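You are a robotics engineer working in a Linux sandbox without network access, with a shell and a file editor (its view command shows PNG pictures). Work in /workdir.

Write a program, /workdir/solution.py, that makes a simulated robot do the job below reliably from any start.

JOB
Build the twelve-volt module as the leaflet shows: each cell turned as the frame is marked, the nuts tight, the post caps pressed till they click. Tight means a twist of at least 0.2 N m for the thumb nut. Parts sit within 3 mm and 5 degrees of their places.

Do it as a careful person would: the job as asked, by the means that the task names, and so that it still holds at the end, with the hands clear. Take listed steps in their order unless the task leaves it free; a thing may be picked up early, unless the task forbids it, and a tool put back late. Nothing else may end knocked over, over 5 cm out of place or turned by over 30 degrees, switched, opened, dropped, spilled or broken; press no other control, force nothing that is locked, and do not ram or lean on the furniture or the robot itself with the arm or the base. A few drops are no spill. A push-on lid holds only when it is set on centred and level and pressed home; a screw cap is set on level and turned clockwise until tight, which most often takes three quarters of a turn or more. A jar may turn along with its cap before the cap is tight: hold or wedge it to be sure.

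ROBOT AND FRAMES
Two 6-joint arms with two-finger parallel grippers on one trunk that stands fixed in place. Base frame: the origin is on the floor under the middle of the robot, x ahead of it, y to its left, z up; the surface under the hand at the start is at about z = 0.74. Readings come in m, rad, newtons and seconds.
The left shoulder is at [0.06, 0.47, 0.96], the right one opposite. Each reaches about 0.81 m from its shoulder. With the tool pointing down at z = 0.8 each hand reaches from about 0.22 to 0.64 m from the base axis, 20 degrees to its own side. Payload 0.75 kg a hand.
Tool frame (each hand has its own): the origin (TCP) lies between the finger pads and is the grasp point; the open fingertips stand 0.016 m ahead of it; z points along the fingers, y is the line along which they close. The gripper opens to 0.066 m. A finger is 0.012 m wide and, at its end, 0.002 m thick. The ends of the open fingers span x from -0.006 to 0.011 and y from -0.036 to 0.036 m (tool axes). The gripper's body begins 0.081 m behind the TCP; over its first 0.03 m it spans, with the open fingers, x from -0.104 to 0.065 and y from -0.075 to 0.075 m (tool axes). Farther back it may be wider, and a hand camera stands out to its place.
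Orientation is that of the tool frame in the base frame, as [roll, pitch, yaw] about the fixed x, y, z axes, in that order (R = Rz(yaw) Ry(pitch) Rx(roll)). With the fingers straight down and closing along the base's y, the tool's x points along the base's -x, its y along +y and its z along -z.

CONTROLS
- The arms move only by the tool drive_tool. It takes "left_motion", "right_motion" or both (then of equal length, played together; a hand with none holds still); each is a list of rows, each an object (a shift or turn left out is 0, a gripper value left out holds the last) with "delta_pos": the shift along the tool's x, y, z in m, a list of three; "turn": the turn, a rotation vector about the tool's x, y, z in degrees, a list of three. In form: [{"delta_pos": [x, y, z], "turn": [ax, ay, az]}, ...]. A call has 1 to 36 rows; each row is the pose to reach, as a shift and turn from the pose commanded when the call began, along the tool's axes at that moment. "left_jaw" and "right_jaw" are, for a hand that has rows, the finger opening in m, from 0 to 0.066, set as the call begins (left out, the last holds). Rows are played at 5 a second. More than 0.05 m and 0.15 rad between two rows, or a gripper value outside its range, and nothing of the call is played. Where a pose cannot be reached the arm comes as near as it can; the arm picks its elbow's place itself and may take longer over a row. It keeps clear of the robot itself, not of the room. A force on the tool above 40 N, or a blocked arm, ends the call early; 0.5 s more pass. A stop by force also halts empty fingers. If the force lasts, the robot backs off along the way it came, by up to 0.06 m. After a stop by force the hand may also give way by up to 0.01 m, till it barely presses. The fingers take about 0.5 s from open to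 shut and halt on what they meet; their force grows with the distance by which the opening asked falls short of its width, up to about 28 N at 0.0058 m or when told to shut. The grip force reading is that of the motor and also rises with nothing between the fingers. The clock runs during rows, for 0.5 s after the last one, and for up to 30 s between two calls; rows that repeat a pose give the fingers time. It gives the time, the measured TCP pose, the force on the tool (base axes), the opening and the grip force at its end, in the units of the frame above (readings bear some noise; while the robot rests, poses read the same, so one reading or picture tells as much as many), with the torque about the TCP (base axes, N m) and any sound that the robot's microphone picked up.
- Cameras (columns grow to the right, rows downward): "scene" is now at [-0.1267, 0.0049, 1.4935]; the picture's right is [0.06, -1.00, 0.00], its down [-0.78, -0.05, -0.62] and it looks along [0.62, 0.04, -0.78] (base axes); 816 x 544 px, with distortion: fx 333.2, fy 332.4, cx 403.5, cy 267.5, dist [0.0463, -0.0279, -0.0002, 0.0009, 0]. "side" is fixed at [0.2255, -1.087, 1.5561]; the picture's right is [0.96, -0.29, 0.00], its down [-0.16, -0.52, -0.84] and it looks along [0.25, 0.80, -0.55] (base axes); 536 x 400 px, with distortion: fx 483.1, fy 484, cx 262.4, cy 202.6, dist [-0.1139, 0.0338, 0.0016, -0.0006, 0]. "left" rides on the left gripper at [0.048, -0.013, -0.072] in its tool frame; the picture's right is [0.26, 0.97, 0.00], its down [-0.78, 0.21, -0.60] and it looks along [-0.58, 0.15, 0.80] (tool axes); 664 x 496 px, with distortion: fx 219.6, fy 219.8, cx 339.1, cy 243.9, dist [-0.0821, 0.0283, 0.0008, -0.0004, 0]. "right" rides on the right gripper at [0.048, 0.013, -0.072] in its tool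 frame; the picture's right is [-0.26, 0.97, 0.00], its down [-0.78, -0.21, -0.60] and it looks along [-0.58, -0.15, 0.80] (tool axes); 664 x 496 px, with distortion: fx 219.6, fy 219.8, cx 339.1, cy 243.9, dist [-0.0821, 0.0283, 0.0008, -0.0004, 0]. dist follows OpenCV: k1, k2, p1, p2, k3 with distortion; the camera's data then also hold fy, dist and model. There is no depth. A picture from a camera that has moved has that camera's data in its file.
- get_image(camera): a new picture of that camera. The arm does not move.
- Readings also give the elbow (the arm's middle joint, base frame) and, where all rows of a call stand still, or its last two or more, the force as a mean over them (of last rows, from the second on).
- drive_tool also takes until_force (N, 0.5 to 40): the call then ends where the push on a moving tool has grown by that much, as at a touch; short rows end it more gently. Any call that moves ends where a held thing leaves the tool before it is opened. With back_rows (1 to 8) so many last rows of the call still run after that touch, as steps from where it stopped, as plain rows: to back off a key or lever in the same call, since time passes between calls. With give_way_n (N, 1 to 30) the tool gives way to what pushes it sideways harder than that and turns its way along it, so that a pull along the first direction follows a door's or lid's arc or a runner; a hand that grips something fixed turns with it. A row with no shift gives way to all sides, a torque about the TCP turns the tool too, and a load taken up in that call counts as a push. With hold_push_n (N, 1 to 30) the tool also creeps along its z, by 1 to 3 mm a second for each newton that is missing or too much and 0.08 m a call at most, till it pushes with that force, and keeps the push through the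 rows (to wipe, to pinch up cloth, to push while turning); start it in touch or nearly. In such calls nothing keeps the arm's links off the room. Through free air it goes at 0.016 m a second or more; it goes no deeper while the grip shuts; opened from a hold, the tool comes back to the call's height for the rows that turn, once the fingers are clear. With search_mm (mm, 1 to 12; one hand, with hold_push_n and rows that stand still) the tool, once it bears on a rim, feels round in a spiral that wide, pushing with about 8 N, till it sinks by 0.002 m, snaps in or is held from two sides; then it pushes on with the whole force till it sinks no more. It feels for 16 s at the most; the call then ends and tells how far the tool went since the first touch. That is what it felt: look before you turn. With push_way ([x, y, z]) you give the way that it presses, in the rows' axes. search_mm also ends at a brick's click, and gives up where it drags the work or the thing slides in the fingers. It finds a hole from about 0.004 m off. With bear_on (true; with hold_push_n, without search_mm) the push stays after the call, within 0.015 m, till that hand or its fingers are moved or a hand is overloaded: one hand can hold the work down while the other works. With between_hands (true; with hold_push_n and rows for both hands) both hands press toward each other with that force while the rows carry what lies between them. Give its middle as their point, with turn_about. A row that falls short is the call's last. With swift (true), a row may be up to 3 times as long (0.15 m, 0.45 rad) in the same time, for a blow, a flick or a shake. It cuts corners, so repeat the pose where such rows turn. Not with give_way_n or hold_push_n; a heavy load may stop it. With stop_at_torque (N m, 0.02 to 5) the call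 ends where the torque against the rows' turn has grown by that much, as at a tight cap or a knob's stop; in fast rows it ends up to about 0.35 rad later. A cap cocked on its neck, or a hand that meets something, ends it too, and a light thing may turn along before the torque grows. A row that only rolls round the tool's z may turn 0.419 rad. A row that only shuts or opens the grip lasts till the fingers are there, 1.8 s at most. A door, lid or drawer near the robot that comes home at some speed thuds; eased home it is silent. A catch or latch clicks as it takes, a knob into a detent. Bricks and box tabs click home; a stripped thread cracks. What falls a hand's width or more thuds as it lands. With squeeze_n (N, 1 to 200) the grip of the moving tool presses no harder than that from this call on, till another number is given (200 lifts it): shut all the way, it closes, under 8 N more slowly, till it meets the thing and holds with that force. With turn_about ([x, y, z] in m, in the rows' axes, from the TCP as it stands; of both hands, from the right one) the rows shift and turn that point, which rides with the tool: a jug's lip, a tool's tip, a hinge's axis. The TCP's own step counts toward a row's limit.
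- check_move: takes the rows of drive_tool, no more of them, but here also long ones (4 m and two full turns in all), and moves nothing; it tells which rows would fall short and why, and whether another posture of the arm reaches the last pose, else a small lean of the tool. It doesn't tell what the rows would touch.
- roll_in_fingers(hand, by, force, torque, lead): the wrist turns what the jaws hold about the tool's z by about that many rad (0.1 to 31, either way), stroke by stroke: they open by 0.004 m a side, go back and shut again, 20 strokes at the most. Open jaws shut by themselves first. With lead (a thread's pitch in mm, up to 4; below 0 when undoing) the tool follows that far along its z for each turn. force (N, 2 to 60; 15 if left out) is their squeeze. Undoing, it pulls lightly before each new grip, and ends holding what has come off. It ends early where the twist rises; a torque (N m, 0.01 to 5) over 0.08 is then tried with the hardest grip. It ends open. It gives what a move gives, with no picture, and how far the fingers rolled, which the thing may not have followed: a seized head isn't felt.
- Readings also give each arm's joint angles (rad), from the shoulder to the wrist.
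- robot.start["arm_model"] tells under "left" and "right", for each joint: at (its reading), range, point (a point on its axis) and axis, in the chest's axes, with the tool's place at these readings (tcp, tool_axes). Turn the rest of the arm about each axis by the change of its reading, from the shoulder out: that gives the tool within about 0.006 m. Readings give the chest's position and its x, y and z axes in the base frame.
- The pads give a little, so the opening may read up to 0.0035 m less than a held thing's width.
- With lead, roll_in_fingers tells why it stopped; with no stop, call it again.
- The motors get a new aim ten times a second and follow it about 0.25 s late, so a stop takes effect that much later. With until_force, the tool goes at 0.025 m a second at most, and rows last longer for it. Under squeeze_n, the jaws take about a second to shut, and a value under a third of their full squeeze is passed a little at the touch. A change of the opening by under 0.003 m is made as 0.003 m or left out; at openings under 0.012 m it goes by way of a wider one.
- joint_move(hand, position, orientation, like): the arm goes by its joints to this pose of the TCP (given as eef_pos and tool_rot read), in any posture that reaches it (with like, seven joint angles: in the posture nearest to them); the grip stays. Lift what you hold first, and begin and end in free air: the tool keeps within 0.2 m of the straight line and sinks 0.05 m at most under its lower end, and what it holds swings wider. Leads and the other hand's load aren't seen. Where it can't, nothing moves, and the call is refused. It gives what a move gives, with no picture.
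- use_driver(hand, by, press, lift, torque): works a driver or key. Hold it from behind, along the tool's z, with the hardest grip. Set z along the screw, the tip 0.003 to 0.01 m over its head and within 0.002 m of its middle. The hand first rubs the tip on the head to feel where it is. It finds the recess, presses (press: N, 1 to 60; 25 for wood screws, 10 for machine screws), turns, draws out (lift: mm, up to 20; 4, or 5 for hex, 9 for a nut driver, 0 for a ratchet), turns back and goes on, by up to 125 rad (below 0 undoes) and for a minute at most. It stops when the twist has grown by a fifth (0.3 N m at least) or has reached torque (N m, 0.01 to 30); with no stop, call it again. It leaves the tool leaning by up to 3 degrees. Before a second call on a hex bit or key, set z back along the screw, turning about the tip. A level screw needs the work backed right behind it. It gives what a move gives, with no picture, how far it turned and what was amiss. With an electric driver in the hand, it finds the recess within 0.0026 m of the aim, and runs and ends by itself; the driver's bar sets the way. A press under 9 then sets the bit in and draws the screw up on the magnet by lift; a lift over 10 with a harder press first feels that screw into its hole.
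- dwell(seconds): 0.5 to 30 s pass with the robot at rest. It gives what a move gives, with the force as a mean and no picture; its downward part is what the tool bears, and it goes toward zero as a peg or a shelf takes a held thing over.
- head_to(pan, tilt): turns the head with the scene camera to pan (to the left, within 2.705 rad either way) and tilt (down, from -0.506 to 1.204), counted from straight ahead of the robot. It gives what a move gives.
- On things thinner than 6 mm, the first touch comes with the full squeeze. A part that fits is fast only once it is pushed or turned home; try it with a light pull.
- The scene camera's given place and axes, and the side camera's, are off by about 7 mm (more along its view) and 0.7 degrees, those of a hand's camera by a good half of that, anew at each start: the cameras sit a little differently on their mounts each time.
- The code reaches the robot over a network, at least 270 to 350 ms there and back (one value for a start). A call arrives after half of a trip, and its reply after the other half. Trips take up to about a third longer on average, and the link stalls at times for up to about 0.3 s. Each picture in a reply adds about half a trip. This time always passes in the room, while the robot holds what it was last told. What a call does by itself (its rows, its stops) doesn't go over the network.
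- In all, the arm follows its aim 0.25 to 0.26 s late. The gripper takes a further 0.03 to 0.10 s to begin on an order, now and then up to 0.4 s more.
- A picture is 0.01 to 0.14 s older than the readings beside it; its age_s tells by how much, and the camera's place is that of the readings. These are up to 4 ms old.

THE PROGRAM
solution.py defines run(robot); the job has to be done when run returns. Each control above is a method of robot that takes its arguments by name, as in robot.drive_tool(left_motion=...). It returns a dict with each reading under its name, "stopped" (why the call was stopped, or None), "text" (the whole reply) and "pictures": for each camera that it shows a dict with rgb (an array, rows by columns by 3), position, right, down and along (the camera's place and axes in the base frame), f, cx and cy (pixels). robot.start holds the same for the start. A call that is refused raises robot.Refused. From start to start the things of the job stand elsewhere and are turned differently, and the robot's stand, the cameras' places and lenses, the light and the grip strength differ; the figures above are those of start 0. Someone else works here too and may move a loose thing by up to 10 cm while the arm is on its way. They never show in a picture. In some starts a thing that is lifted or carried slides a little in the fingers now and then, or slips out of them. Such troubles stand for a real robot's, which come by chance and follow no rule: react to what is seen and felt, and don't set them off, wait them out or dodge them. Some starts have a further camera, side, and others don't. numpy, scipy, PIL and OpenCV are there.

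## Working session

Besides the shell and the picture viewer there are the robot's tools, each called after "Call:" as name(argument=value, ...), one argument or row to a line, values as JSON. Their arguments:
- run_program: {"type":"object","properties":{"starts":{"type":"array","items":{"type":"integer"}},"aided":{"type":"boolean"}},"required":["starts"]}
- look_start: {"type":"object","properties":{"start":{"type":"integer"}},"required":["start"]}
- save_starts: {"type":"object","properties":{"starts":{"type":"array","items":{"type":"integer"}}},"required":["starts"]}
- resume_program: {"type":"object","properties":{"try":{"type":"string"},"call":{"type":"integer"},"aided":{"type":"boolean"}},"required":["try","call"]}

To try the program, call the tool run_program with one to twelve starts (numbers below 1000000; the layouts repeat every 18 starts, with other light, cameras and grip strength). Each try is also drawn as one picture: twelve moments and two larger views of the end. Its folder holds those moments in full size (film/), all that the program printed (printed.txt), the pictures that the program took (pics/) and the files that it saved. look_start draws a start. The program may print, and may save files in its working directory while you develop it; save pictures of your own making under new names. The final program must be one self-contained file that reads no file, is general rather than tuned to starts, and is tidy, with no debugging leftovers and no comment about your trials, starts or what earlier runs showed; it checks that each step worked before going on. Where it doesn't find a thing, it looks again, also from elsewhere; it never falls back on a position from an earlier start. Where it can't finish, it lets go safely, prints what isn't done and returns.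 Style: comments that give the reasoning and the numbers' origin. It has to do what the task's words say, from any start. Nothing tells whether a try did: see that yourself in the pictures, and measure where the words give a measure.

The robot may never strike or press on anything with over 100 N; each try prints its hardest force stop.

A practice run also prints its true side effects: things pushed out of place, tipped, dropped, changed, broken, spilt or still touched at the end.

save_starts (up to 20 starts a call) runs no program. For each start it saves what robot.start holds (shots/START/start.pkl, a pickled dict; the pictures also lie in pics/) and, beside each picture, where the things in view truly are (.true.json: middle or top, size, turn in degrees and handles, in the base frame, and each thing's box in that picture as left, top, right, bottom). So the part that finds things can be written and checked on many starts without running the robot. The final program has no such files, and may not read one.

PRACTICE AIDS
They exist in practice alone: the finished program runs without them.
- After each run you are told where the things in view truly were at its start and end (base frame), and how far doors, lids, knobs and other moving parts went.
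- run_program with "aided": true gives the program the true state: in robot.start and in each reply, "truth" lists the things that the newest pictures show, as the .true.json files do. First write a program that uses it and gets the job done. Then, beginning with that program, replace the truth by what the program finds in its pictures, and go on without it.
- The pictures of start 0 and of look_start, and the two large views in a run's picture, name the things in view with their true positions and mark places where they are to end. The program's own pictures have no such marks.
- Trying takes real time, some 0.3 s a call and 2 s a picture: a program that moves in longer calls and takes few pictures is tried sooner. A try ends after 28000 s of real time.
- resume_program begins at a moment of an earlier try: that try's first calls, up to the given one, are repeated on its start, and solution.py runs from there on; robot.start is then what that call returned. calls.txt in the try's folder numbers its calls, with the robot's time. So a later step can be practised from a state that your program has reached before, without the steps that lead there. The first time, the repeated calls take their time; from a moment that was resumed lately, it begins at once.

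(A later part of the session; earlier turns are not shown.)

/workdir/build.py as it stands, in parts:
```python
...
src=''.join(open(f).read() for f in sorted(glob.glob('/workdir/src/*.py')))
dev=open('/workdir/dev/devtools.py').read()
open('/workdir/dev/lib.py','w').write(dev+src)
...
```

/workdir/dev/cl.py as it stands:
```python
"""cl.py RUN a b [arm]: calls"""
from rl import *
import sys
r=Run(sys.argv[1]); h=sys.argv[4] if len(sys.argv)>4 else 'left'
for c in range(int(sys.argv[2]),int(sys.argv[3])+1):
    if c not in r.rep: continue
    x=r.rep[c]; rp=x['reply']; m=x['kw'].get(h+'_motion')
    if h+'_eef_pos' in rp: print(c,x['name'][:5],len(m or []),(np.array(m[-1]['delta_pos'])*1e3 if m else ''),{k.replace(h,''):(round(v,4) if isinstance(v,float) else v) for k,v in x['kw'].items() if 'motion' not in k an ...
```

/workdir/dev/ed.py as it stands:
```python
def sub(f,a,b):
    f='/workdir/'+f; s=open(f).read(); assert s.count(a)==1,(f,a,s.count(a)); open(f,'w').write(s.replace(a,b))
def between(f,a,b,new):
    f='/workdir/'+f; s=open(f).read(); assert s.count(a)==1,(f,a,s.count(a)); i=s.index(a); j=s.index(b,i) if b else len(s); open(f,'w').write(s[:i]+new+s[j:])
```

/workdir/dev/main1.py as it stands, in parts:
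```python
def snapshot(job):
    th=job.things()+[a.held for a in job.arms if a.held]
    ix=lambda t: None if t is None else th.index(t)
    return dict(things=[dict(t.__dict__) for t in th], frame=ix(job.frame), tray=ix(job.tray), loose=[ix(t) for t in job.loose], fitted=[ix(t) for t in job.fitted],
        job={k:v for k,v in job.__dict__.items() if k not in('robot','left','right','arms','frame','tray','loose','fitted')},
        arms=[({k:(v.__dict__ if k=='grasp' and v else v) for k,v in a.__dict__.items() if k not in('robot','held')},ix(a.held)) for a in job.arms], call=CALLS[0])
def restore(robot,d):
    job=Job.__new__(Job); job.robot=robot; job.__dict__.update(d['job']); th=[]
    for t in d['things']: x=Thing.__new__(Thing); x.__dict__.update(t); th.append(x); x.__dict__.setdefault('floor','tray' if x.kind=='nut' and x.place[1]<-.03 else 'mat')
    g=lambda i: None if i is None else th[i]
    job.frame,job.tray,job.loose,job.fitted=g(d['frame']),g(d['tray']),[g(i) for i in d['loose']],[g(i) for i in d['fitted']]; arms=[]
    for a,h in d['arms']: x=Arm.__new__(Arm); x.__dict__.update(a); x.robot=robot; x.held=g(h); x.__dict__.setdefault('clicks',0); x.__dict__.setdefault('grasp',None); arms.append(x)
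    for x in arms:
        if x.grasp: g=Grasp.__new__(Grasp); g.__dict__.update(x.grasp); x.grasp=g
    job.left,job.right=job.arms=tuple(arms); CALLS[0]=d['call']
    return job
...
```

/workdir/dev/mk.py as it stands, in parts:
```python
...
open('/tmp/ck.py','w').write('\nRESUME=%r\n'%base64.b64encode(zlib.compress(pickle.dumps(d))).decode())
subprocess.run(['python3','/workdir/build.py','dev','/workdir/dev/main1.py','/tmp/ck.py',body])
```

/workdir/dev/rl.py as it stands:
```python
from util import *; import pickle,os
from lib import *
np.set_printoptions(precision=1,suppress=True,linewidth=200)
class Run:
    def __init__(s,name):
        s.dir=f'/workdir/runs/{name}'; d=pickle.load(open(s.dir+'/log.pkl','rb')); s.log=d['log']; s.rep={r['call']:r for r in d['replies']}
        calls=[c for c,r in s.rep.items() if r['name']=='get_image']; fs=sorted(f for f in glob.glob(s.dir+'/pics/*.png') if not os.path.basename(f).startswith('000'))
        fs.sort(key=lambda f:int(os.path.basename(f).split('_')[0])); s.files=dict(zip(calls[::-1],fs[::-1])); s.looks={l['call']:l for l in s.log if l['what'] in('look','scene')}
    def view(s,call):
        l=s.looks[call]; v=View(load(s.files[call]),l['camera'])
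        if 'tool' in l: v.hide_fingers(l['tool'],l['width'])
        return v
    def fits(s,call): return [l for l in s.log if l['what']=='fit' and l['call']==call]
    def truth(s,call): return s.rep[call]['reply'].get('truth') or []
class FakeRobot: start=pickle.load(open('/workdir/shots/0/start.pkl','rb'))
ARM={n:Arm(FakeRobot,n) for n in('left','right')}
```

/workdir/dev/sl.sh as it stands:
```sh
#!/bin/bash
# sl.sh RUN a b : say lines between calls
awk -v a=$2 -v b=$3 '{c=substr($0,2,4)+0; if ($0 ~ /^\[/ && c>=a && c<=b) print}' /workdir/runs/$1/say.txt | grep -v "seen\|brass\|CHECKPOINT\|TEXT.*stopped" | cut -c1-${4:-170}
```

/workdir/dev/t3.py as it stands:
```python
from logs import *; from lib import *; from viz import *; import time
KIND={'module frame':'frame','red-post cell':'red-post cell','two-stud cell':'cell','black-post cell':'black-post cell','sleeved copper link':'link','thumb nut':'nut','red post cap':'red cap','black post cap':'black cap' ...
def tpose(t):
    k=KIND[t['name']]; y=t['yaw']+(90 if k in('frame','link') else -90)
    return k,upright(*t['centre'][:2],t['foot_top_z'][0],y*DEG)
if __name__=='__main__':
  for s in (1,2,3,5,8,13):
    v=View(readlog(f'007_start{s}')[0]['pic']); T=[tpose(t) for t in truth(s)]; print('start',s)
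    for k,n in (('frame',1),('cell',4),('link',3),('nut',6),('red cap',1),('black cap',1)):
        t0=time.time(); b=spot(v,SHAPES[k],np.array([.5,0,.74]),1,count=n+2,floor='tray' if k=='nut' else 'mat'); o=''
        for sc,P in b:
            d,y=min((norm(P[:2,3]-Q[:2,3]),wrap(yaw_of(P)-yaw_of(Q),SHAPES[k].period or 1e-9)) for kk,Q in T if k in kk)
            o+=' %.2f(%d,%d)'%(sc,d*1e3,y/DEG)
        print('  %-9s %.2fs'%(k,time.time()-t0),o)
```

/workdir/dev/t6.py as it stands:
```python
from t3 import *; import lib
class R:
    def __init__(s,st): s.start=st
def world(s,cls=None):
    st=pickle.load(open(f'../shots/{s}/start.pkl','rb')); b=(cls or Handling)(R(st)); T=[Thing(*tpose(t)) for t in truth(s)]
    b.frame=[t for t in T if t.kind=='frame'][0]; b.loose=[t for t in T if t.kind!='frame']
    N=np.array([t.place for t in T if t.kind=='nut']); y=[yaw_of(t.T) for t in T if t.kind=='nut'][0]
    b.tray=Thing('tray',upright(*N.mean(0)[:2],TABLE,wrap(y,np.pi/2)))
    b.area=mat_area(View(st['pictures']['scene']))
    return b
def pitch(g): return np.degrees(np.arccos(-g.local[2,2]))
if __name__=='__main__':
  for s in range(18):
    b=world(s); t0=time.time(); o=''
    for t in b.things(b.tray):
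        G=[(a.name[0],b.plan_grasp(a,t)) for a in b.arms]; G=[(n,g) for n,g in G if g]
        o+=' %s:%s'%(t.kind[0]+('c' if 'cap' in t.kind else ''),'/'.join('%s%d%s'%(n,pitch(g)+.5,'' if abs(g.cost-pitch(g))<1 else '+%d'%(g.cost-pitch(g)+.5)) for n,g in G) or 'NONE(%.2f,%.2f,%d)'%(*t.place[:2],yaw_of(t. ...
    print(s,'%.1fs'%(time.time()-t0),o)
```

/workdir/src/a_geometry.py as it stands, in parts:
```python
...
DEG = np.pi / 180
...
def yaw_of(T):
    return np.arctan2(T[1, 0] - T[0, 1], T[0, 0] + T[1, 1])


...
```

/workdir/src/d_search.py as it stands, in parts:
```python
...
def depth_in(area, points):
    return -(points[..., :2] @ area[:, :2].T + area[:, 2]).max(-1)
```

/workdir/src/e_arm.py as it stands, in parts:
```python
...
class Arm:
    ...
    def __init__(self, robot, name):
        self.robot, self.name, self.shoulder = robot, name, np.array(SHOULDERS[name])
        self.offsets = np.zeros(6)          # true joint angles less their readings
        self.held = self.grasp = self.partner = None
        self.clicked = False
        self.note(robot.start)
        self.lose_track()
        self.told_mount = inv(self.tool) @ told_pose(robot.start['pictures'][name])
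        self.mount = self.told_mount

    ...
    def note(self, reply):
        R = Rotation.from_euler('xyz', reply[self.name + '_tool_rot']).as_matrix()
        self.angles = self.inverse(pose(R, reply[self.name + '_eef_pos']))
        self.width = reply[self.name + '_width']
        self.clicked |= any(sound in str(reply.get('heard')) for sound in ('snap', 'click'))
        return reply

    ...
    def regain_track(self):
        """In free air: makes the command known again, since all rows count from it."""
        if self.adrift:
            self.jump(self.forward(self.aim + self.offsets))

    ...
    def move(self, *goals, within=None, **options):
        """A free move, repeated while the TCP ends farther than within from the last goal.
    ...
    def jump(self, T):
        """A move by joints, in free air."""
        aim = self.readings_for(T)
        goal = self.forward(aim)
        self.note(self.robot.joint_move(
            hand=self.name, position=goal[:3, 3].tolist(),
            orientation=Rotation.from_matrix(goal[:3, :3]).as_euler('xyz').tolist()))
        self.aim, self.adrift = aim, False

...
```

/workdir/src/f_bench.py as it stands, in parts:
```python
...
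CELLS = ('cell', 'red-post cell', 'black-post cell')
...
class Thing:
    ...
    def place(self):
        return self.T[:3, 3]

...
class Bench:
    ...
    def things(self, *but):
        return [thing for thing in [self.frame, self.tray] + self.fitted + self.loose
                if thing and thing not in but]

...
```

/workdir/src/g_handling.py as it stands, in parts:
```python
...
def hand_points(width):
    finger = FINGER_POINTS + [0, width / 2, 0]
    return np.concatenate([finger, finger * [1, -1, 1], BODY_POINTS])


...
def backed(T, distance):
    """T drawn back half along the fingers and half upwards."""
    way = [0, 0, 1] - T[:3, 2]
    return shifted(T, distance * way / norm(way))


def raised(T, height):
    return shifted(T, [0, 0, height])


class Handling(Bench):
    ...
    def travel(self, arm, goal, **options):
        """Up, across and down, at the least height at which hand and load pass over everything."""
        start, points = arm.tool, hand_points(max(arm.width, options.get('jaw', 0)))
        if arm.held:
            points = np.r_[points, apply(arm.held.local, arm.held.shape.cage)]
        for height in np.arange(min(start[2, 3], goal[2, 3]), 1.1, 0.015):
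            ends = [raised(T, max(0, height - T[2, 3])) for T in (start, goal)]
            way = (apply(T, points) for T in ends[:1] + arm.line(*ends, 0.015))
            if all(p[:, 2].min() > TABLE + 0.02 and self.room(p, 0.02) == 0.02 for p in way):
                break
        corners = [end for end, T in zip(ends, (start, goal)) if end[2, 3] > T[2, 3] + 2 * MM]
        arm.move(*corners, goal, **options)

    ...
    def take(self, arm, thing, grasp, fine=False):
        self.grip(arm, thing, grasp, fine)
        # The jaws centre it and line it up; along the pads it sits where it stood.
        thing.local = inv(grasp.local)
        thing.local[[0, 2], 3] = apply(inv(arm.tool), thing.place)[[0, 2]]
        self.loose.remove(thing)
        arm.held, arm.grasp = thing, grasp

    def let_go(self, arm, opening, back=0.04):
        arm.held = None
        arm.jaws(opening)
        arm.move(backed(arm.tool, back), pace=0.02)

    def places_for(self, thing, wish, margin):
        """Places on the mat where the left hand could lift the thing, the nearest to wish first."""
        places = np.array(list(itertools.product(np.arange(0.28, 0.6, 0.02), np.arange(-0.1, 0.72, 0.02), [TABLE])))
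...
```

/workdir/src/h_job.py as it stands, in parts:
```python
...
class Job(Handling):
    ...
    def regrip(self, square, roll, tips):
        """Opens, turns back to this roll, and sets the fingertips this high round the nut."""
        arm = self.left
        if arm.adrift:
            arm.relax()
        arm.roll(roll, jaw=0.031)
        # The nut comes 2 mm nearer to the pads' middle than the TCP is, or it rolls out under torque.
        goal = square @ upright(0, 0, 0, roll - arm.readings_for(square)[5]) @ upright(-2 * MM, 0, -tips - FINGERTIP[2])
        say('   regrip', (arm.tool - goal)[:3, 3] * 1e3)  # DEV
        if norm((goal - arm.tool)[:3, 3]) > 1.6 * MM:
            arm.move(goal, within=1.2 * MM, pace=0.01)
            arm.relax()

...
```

View /tmp/v.png

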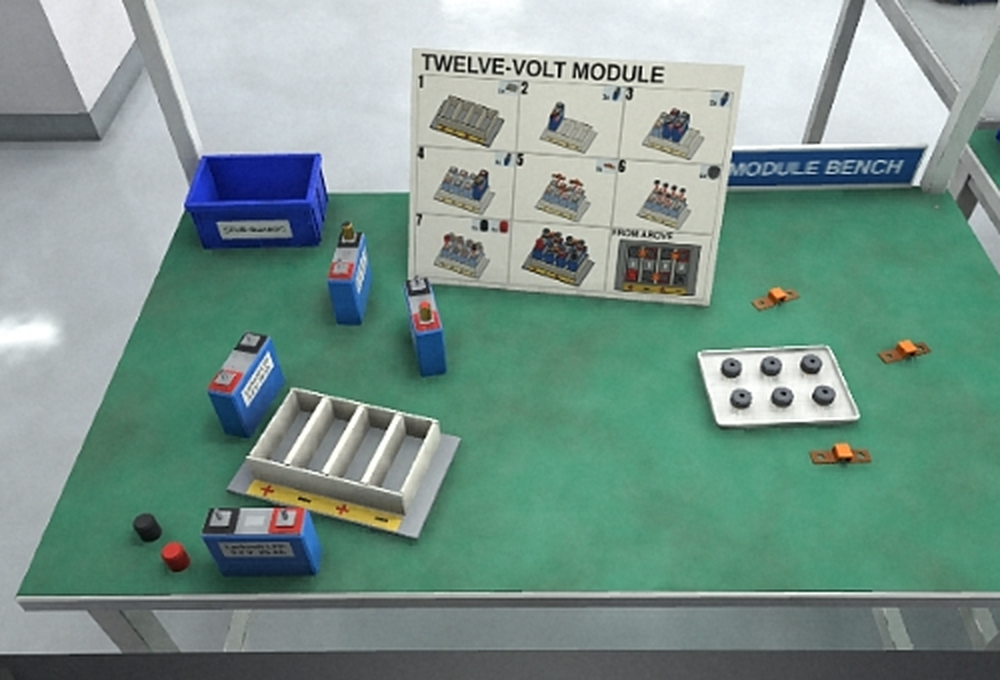

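```bash
cd /workdir; export PYTHONPATH=/workdir/dev; python3 - <<'E'
from ed import *
A='src/e_arm.py'; G='src/g_handling.py'
sub(A,"""        self.held = self.grasp = self.partner = None
""","""        # What it holds, by which grasp, and how that sat in the hand when the jaws shut.
        self.held = self.grasp = self.gripped = self.partner = None
""")
sub(A,"""        self.width = reply[self.name + '_width']
""","""        self.width, self.posture = reply[self.name + '_width'], reply[self.name + '_joint angles']
""")
sub(A,"""            hand=self.name, position=goal[:3, 3].tolist(),
""","""            hand=self.name, position=goal[:3, 3].tolist(), like=[float(a) for a in self.posture],
""")
sub(G,"""        start, points = arm.tool, hand_points(max(arm.width, options.get('jaw', 0)))
""","""        if arm.adrift:
            arm.move(raised(arm.tool, 0.04), pace=0.02)
            arm.regain_track()
        start, points = arm.tool, hand_points(max(arm.width, options.get('jaw', 0)))
""")
sub(G,"""        arm.held, arm.grasp = thing, grasp
""","""        arm.held, arm.grasp, arm.gripped = thing, grasp, thing.local
""")
sub(G,"""        arm.move(backed(arm.tool, back), pace=0.02)

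""","""        arm.move(backed(arm.tool, back), pace=0.02)
        arm.regain_track()

""")
sub('dev/devtools.py',"if k not in('robot','held')}","if k not in('robot','held','partner')}")
sub('dev/devtools.py',"x.__dict__.setdefault('clicks',0); ","x.__dict__.setdefault('clicked',False); x.__dict__.setdefault('gripped',x.held and x.held.local); ")
sub('dev/devtools.py',"job.left,job.right=job.arms=tuple(arms); ","job.left,job.right=job.arms=tuple(arms); job.left.partner,job.right.partner=job.right,job.left; ")
sub('dev/devtools.py',"x.__dict__.setdefault('floor',","x.__dict__.setdefault('turned',0.0); x.__dict__.setdefault('floor',")
E
cd dev; python3 - <<'E'
from t6 import *
import collections
D=collections.defaultdict(list)
for s in range(18):
    b=world(s)
    for t in b.things(): D[t.kind.split()[-1]].append([*t.place[:2]*100,yaw_of(t.T)/DEG])
    print(s,'frame',np.round(D['frame'][-1]),'tray',np.round(D['tray'][-1]),'cells',' '.join('%s(%d,%d,%d)'%(t.kind[0],*t.place[:2]*100,yaw_of(t.T)/DEG) for t in b.loose if t.kind in CELLS), 'mat',np.round([-depth_in(b.area,np.array([0,0.,0])),depth_in(b.area,np.array([.45,.5,0]))+.5],2))
for k,v in D.items(): print(k,np.min(v,0),np.max(v,0))
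E
```

```text
Traceback (most recent call last):
  File "<stdin>", line 28, in <module>
  File "/workdir/dev/ed.py", line 2, in sub
    f='/workdir/'+f; s=open(f).read(); assert s.count(a)==1,(f,a,s.count(a)); open(f,'w').write(s.replace(a,b))
                                              ^^^^^^^^^^^^^
AssertionError: ('/workdir/dev/devtools.py', "if k not in('robot','held')}", 0)
Traceback (most recent call last):
  File "<stdin>", line 1, in <module>
  File "/workdir/dev/t6.py", line 1, in <module>
    from t3 import *; import lib
    ^^^^^^^^^^^^^^^^
  File "/workdir/dev/t3.py", line 1, in <module>
    from logs import *; from lib import *; from viz import *; import time
    ^^^^^^^^^^^^^^^^^^
  File "/workdir/dev/logs.py", line 1, in <module>
    from util import *; import pickle,re,os
    ^^^^^^^^^^^^^^^^^^
  File "/workdir/dev/util.py", line 1, in <module>
    import json,cv2,numpy as np,glob
ModuleNotFoundError: No module named 'cv2'
```

```bash
cd /workdir/dev; echo $PYTHONPATH; grep -n "not in(" devtools.py | cut -c1-250; python3 - <<'E'
from ed import *
sub('dev/devtools.py',"if k not in('robot','held')}","if k not in('robot','held','partner')}") if 0 else None
E
```

```text
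(no output)
```

```bash
cd /workdir/dev; grep -n "robot'" devtools.py | cut -c1-250; git -C /workdir status 2>&1 | head -3; sed -n '/^def snapshot/,/^def checkpoint/p' devtools.py
```

```text
bash: line 195: git: command not found
```

```bash
cd /workdir/dev; wc devtools.py ../src/*; cat ed.py; ls -la /tmp/src_ctx5 devtools.py lib.py
```

```text
   37   237  2014 devtools.py
   91   278  1907 ../src/a_geometry.py
  333  2234 16335 ../src/b_shapes.py
  208  1519 10983 ../src/c_view.py
  105   686  5147 ../src/d_search.py
  263  1601 13085 ../src/e_arm.py
  241  1621 12889 ../src/f_bench.py
  317  2146 16957 ../src/g_handling.py
  350  2225 18432 ../src/h_job.py
 1945 12547 97749 total
def sub(f,a,b):
    f='/workdir/'+f; s=open(f).read(); assert s.count(a)==1,(f,a,s.count(a)); open(f,'w').write(s.replace(a,b))
def between(f,a,b,new):
    f='/workdir/'+f; s=open(f).read(); assert s.count(a)==1,(f,a,s.count(a)); i=s.index(a); j=s.index(b,i) if b else len(s); open(f,'w').write(s[:i]+new+s[j:])
-rw-r--r-- 1 agent agent  2014 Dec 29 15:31 devtools.py
-rw-r--r-- 1 agent agent 96840 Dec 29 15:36 lib.py

/tmp/src_ctx5:
total 116
drwxr-xr-x 2 agent agent  4096 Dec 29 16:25 .
drwxrwxrwt 5 root  root   4096 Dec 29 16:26 ..
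-rw-r--r-- 1 agent agent  1895 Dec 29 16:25 a_geometry.py
-rw-r--r-- 1 agent agent 15896 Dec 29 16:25 b_shapes.py
-rw-r--r-- 1 agent agent 10983 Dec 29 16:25 c_view.py
-rw-r--r-- 1 agent agent  5147 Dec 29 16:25 d_search.py
-rw-r--r-- 1 agent agent 13346 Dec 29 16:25 e_arm.py
-rw-r--r-- 1 agent agent 12249 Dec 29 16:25 f_bench.py
-rw-r--r-- 1 agent agent 16818 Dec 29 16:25 g_handling.py
-rw-r--r-- 1 agent agent 18492 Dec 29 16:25 h_job.py
```

```bash
cd /workdir/dev; python3 - <<'E'
from ed import *
M='dev/main1.py'
sub(M,"if k not in('robot','held')}","if k not in('robot','held','partner')}")
sub(M,"x.__dict__.setdefault('clicks',0); ","x.__dict__.setdefault('clicked',False); x.__dict__.setdefault('gripped',x.held and x.held.local); ")
sub(M,"job.left,job.right=job.arms=tuple(arms); ","job.left,job.right=job.arms=tuple(arms); job.left.partner,job.right.partner=job.right,job.left; ")
sub(M,"x.__dict__.setdefault('floor',","x.__dict__.setdefault('turned',0.0); x.__dict__.setdefault('floor',")
E
python3 - <<'E'
from t6 import *
import collections
D=collections.defaultdict(list)
for s in range(18):
    b=world(s)
    for t in b.things(): D[t.kind.split()[-1]].append([*t.place[:2]*100,yaw_of(t.T)/DEG])
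    print(s,'frame',np.round(D['frame'][-1]),'tray',np.round(D['tray'][-1]),'cells',' '.join('%s(%d,%d,%d)'%(t.kind[0],*t.place[:2]*100,yaw_of(t.T)/DEG) for t in b.loose if t.kind in CELLS), 'mat',np.round([-depth_in(b.area,np.array([0,0.,0])),depth_in(b.area,np.array([.45,.5,0]))+.5],2))
for k,v in D.items(): print(k,np.min(v,0),np.max(v,0))
E
```

```text
0 frame [54.  1. -7.] tray [ 55. -22.   1.] cells r(65,20,-168) c(57,27,-8) c(58,36,174) b(71,40,-164) mat [0.3  0.62]
1 frame [55.  0. -1.] tray [ 51. -23.  -7.] cells r(56,21,-145) c(58,30,-6) c(62,37,170) b(59,45,179) mat [0.28 0.62]
2 frame [ 56.  -9. -10.] tray [ 56. -32.   3.] cells r(63,11,-167) c(48,13,-36) c(53,21,-173) b(73,22,178) mat [0.28 0.5 ]
3 frame [52.  4.  0.] tray [ 50. -21.  19.] cells r(68,12,-171) c(52,27,-18) c(64,34,143) b(62,47,-158) mat [0.29 0.62]
4 frame [59.  4. 14.] tray [ 56. -21.  27.] cells r(66,22,174) c(57,29,-16) c(73,35,160) b(69,42,177) mat [0.28 0.63]
5 frame [ 55.  14. -15.] tray [ 52. -10.   3.] cells r(54,31,-175) c(58,38,18) c(64,47,-178) b(48,48,177) mat [0.29 0.66]
6 frame [54. -4.  9.] tray [ 54. -27.  -6.] cells r(62,14,-164) c(49,24,22) c(64,27,-171) b(59,33,-176) mat [0.24 0.55]
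7 frame [53.  3. -6.] tray [ 51. -21.   4.] cells r(67,20,161) c(68,30,6) c(54,27,-174) b(56,36,153) mat [0.3  0.62]
8 frame [ 52. -12.  -3.] tray [ 46. -37.   3.] cells r(46,9,156) c(65,15,-7) c(60,23,-171) b(47,20,146) mat [0.24 0.48]
9 frame [60. -3.  5.] tray [ 50. -28.   4.] cells r(61,15,148) c(57,24,9) c(54,32,-163) b(69,41,-153) mat [0.3  0.55]
10 frame [54. -9. -3.] tray [ 59. -33.   0.] cells r(62,6,178) c(64,17,-13) c(52,29,-179) b(57,37,167) mat [0.28 0.53]
11 frame [ 57.  -8. -13.] tray [ 60. -33.  -3.] cells r(67,11,160) c(50,16,10) c(65,27,-159) b(51,26,-176) mat [0.29 0.51]
12 frame [53.  3.  3.] tray [ 56. -20. -19.] cells r(55,22,-150) c(68,27,14) c(58,37,173) b(53,48,-165) mat [0.27 0.63]
13 frame [59.  8.  3.] tray [ 50. -15. -10.] cells r(61,25,-177) c(58,32,-8) c(67,43,-167) b(51,49,-154) mat [0.29 0.65]
14 frame [54.  2.  1.] tray [ 54. -22.  10.] cells r(62,17,-170) c(58,27,0) c(61,34,158) b(65,47,162) mat [0.29 0.62]
15 frame [58.  4.  9.] tray [ 53. -22. -20.] cells r(60,21,174) c(59,27,-5) c(60,38,-180) b(55,49,158) mat [0.28 0.62]
16 frame [59.  2.  0.] tray [ 53. -22.   4.] cells r(50,18,175) c(61,26,-3) c(63,37,179) b(64,48,-150) mat [0.28 0.62]
17 frame [56. -0.  2.] tray [ 58. -27.  10.] cells r(66,16,-170) c(48,19,7) c(53,30,-171) b(65,30,177) mat [0.28 0.56]
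frame [ 51.9 -11.8 -15. ] [59.6 14.  14. ]
tray [ 46.12 -37.17 -20.  ] [60.23 -9.7  27.  ]
cell [  46.9    6.1 -180. ] [ 73.6  49.6 179. ]
link [ 39.5 -54.8 -39. ] [ 76.8 -15.4  38. ]
nut [  43.3  -42.3 -180. ] [ 63.1  -4.6 177. ]
cap [  33.1  -16.1 -180. ] [ 47.2  15.8 179. ]
```

```bash
cd /workdir/dev; ./sl.sh 023_start3 79 95 190; python3 cl.py 023_start1 266 270 | cut -c1-200; python3 cl.py 023_start7 82 85 | cut -c1-200; grep -h "  in \| down " ../runs/023*/say.txt | awk '{print $(NF>0?0:0)}' | sed 's/.*\] *\(in\|down\) /\1 /' | awk '{w=$NF; k=(w>0.03?"cell":w>0.0222?"nut":w>0.02?"cap":"link"); a[k" "$1]=a[k" "$1]" "sprintf("%.1f",$2)} END{for(k in a) print k":"a[k]}' | sort
```

```text
[ 80  167.3] draw red-post cell left 79 [689.12 121.1  740.  ] -> [540. 260. 740.]
[ 82  171.9]    direct red-post cell 0.400 130 [-5.39 -6.01  0.88 -0.14  0.33 -1.05]
[ 82  171.9]    spot 0.030 0.357 0.338 160 [ -3.37 -14.64   1.28  -1.32  -0.47  -9.99]
[ 82  171.9]    spot 0.030 0.284 0.287 157 [-4.47  5.55 -0.53  0.14  0.15 14.51]
[ 82  171.9]    spot 0.140 0.365 0.208 159 [-5.42  5.93  0.05 -0.77 -0.34 16.65]
[ 82  171.9]    spot 0.140 0.357 0.338 160 [ -3.37 -14.64   1.28  -1.32  -0.47  -9.99]
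[ 82  171.9]    spot 0.140 0.347 0.322 121 [ -38.04  -46.4     1.94   -0.69   -2.92 -108.24]
[ 82  171.9]    spot 0.140 0.324 0.733 90 [-65.68 -15.45  -0.12  -0.43   1.42 176.09]
[ 82  171.9] SETBACK Moved('the red-post cell stands elsewhere')
[ 82  171.9] draw red-post cell left 35 [623.44 105.65 739.88] -> [520. 220. 740.]
[ 84  176.1]    direct red-post cell 0.388 183 [-0.83  2.03  0.81  0.53 -0.18 -1.71]
[ 84  176.1]    spot 0.030 0.168 0.383 183 [-0.72  1.99  0.75  0.48 -0.2  -1.8 ]
[ 84  176.1]    spot 0.030 0.140 0.189 212 [26.16  4.06  2.08  1.12  0.02 -3.41]
[ 84  176.1]    spot 0.140 0.412 0.387 204 [  64.21   19.03   -1.11    0.81   -0.24 -164.96]
[ 84  176.1]    spot 0.140 0.390 0.658 219 [ 64.55   5.17   0.5   -1.36   3.32 176.06]
[ 84  176.1]    spot 0.140 0.280 0.194 134 [145.17 -27.61  -1.02   1.18   0.42 -35.67]
[ 84  176.1]    spot 0.140 0.268 0.089 180 [103.61   0.4   -1.36   0.07   1.06 114.37]
[ 84  176.1] SETBACK Moved('the red-post cell stands elsewhere')
[ 84  176.1] draw red-post cell left 55 [687.99 110.82 740.38] -> [520. 220. 740.]
[ 86  179.7]    direct red-post cell 0.832 137 [-1.73  3.88 -0.98  0.8   0.57  5.12]
[ 86  179.7] SETBACK Moved('the red-post cell stands elsewhere')
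[ 86  179.7] draw red-post cell left 79 [686.26 114.7  739.4 ] -> [540. 260. 740.]
[ 88  182.0]    direct red-post cell 0.882 127 [ 0.57 -0.08  0.43  0.02 -0.22 -0.01]
[ 90  184.3]    direct red-post cell 0.835 97 [ 0.36  0.84 -0.09  0.11 -0.2   0.17]
[ 91  186.8]    at grasp red-post cell [ 0.18 -0.85 -0.29 -0.13  0.06 -0.15]
[ 92  188.3]    shut 0.034 33.100
[ 94  199.6]    drawn [ 0.32 -1.87 -1.72 -0.68 -0.08  0.37]
266 drive 4 [ 3.7 -3.8 39.6] {} [320.4 -21.7 758.1] [178.8  -1.2  87.2] [1.4, -1.3, 2.4] -0.01 0.0348 
267 drive 2 [0. 0. 0.] {'_jaw': 0.0} [320.4 -21.7 757.7] [178.8  -1.1  87.4] [-0.3, 1.8, 6.0] -0.07 0.0178 
268 drive 16 [ 143.3  131.3 -136.4] {} [319.  -22.1 893.8] [179.   -1.1  87.8] [-2.0, 2.8, 0.0] -0.02 0.0  row 8 (left hand): the held thing left the tool; 
269 drive 1 [ -2.4   1.9 -17.3] {} [319.5 -23.1 895.9] [178.9  -0.9  87.8] [-1.9, 4.1, -5.6] 0.01 0.0 
270 drive 2 [0. 0. 0.] {'_jaw': 0.005} [320.1 -24.5 896.9] [178.7  -0.5  87.8] [7.1, -13.6, -0.2] -0.02 0.0059 
82 drive 2 [0. 0. 0.] {'_jaw': 0.0} [450.6 369.2 822.4] [-179.8   -4.   132. ] [5.3, -0.3, 11.1] 0.04 0.0337 
83 drive 31 [ 30.4  -0.1 -22.3] {} [452.4 368.5 874.4] [179.5  -3.1 132. ] [-0.1, 0.0, 0.2] 0.03 0.0  row 7 (left hand): the held thing left the tool; 
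84 drive 1 [-2.5  1.9 -9.4] {} [452.6 368.7 874.3] [179.4  -3.1 132. ] [-0.6, 0.0, -4.5] -0.01 0.0 
85 drive 2 [0. 0. 0.] {'_jaw': 0.005} [452.8 368.1 874.6] [179.5  -3.  132. ] [5.4, -2.5, -2.5] 0.0 0.0059 
cap down: 1.7 0.6 -0.3 -0.8 0.7 -0.4 0.6 0.7 1.4 0.5 0.6 1.3
cap in: 14.7 14.4 13.7 15.1 17.1 13.3 14.3 14.1 15.2 13.8 14.8
cell [100: 206.7 213.9
cell [112: 237.0
cell [125: 269.1
cell [128: 273.4
cell [189: 426.7
cell [191: 378.7
cell [200: 415.2
cell [216: 434.1
cell [218: 416.2
cell [226: 461.1
cell [228: 473.3
cell [247: 517.9
cell [252: 547.3
cell [253: 506.6
cell [255: 485.7
cell [266: 543.3
cell [269: 506.8
cell [282: 572.8
cell [285: 546.1
cell [286: 569.0
cell [287: 595.2
cell [303: 632.9
cell [312: 627.4
cell [316: 627.8
cell [322: 614.9
cell [340: 678.1
cell [354: 677.8
cell [359: 741.4
cell [365: 713.7
cell [395: 801.8
cell [419: 841.2
cell [421: 801.9
cell [428: 860.3
cell [433: 867.3
cell [445: 896.6
cell [488: 988.6
cell [522: 1078.3
cell [527: 1005.2
cell [529: 1054.3
cell [546: 1075.0
cell [612: 1243.4
cell [625: 1253.5
cell [636: 1264.8
cell [644: 1328.4
cell [675: 1310.8
cell [700: 1423.2
cell [706: 1443.3
cell [753: 1480.0
cell [766: 1544.0
cell [780: 1508.1
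cell [806: 1639.1
cell [808: 1632.1
cell [845: 1659.2
cell [: 50.0 88.0 39.0 50.0 39.0 77.0 51.0 52.0 39.0 62.0 51.0 62.0 53.0 99.0
cell down: -3.4 0.1 0.6 0.9 15.7 0.6 0.0 0.7 -0.1 -0.1 0.3 0.2 -1.2 0.7 -0.2 -0.4 -0.3 0.1 -0.4 0.6 -1.5 0.3 -0.0 -0.2 -0.6 0.5 -0.1 0.5 -0.6 0.3 -0.4 0.0 -1.0 0.6 0.2 0.2 17.4 0.1 -0.7 -0.5 -0.0 -0.1
cell in: 32.7 30.8 29.5 31.5 35.6 31.7 31.3 31.4 32.8 30.9 30.0 30.0 29.5 30.1 31.5 30.2 29.6 30.6 29.7 30.1 30.4 31.4 30.0 30.2 29.7 30.4 31.9 28.7 31.5 32.3 32.0 31.1 30.8 29.8 31.8 30.3 31.1 34.1 29.7 29.2 29.0 30.2 31.1
link [117: 250.8
link [149: 339.9
link [162: 320.8
link [189: 361.0
link [192: 434.8
link [194: 397.4
link [198: 403.2
link [218: 464.5
link [226: 457.4
link [228: 447.4
link [245: 493.2
link [250: 524.9
link [254: 518.6
link [257: 534.1
link [258: 520.4 507.1
link [273: 522.2
link [278: 552.7
link [298: 608.4
link [316: 625.4
link [325: 657.4
link [326: 665.7
link [348: 723.4
link [353: 691.8
link [364: 728.2
link [393: 750.1
link [407: 820.4
link [437: 835.6
link [438: 907.2
link [461: 946.5
link [512: 1035.9
link [519: 1032.9
link [545: 1087.1
link [555: 1138.2
link [570: 1163.0
link [603: 1171.4
link [604: 1249.1
link [612: 1217.1
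link [671: 1359.1
link [693: 1350.8
link [709: 1404.3
link [731: 1451.7
link [792: 1546.3
link [800: 1601.2
link [: 50.0 84.0 40.0 53.0 64.0 63.0 76.0 51.0 62.0 74.0 85.0 52.0 40.0 44.0 55.0 40.0 51.0 74.0 41.0
link down: 2.4 2.1 2.6 1.4 0.3 2.3 1.5 2.1 2.6 2.6 -0.2 2.9 2.1 2.7 2.1 7.2 1.6 2.3 1.7 1.4 1.5 2.4 1.1 2.3 2.2 0.5 1.9 1.3 0.3 0.1 -0.6 2.2 1.4 2.2 -0.4
link in: 6.9 6.3 16.3 5.9 6.9 7.6 14.7 7.3 6.9 6.4 14.9 6.6 6.5 6.4 6.5 14.5 6.2 4.2 6.1 5.8 8.4 14.8 8.5 7.2 6.7 7.4 7.2 6.1 5.9 7.0 7.0 14.9 5.5 7.5 7.4 15.7
nut [458: 901.2
nut [884: 1727.8
nut [: 39.0
nut in: 6.9 7.1 6.1 7.0 7.2 7.0 6.0 7.7 5.9 6.0 5.9 6.3 6.9 7.4 5.8 6.3 6.3 6.7 6.9 6.7 6.2 6.5 7.1 5.9 6.6 5.7 5.8 8.4 6.5 6.5 7.3 7.1 6.3 7.3 7.5 6.0 10.7 6.9 6.6 7.8 6.5 7.3 7.7 5.5 6.1 5.6 5.4 5.5 6.0 6.3 6.6 5.4 6.0 11.6 6.6
```

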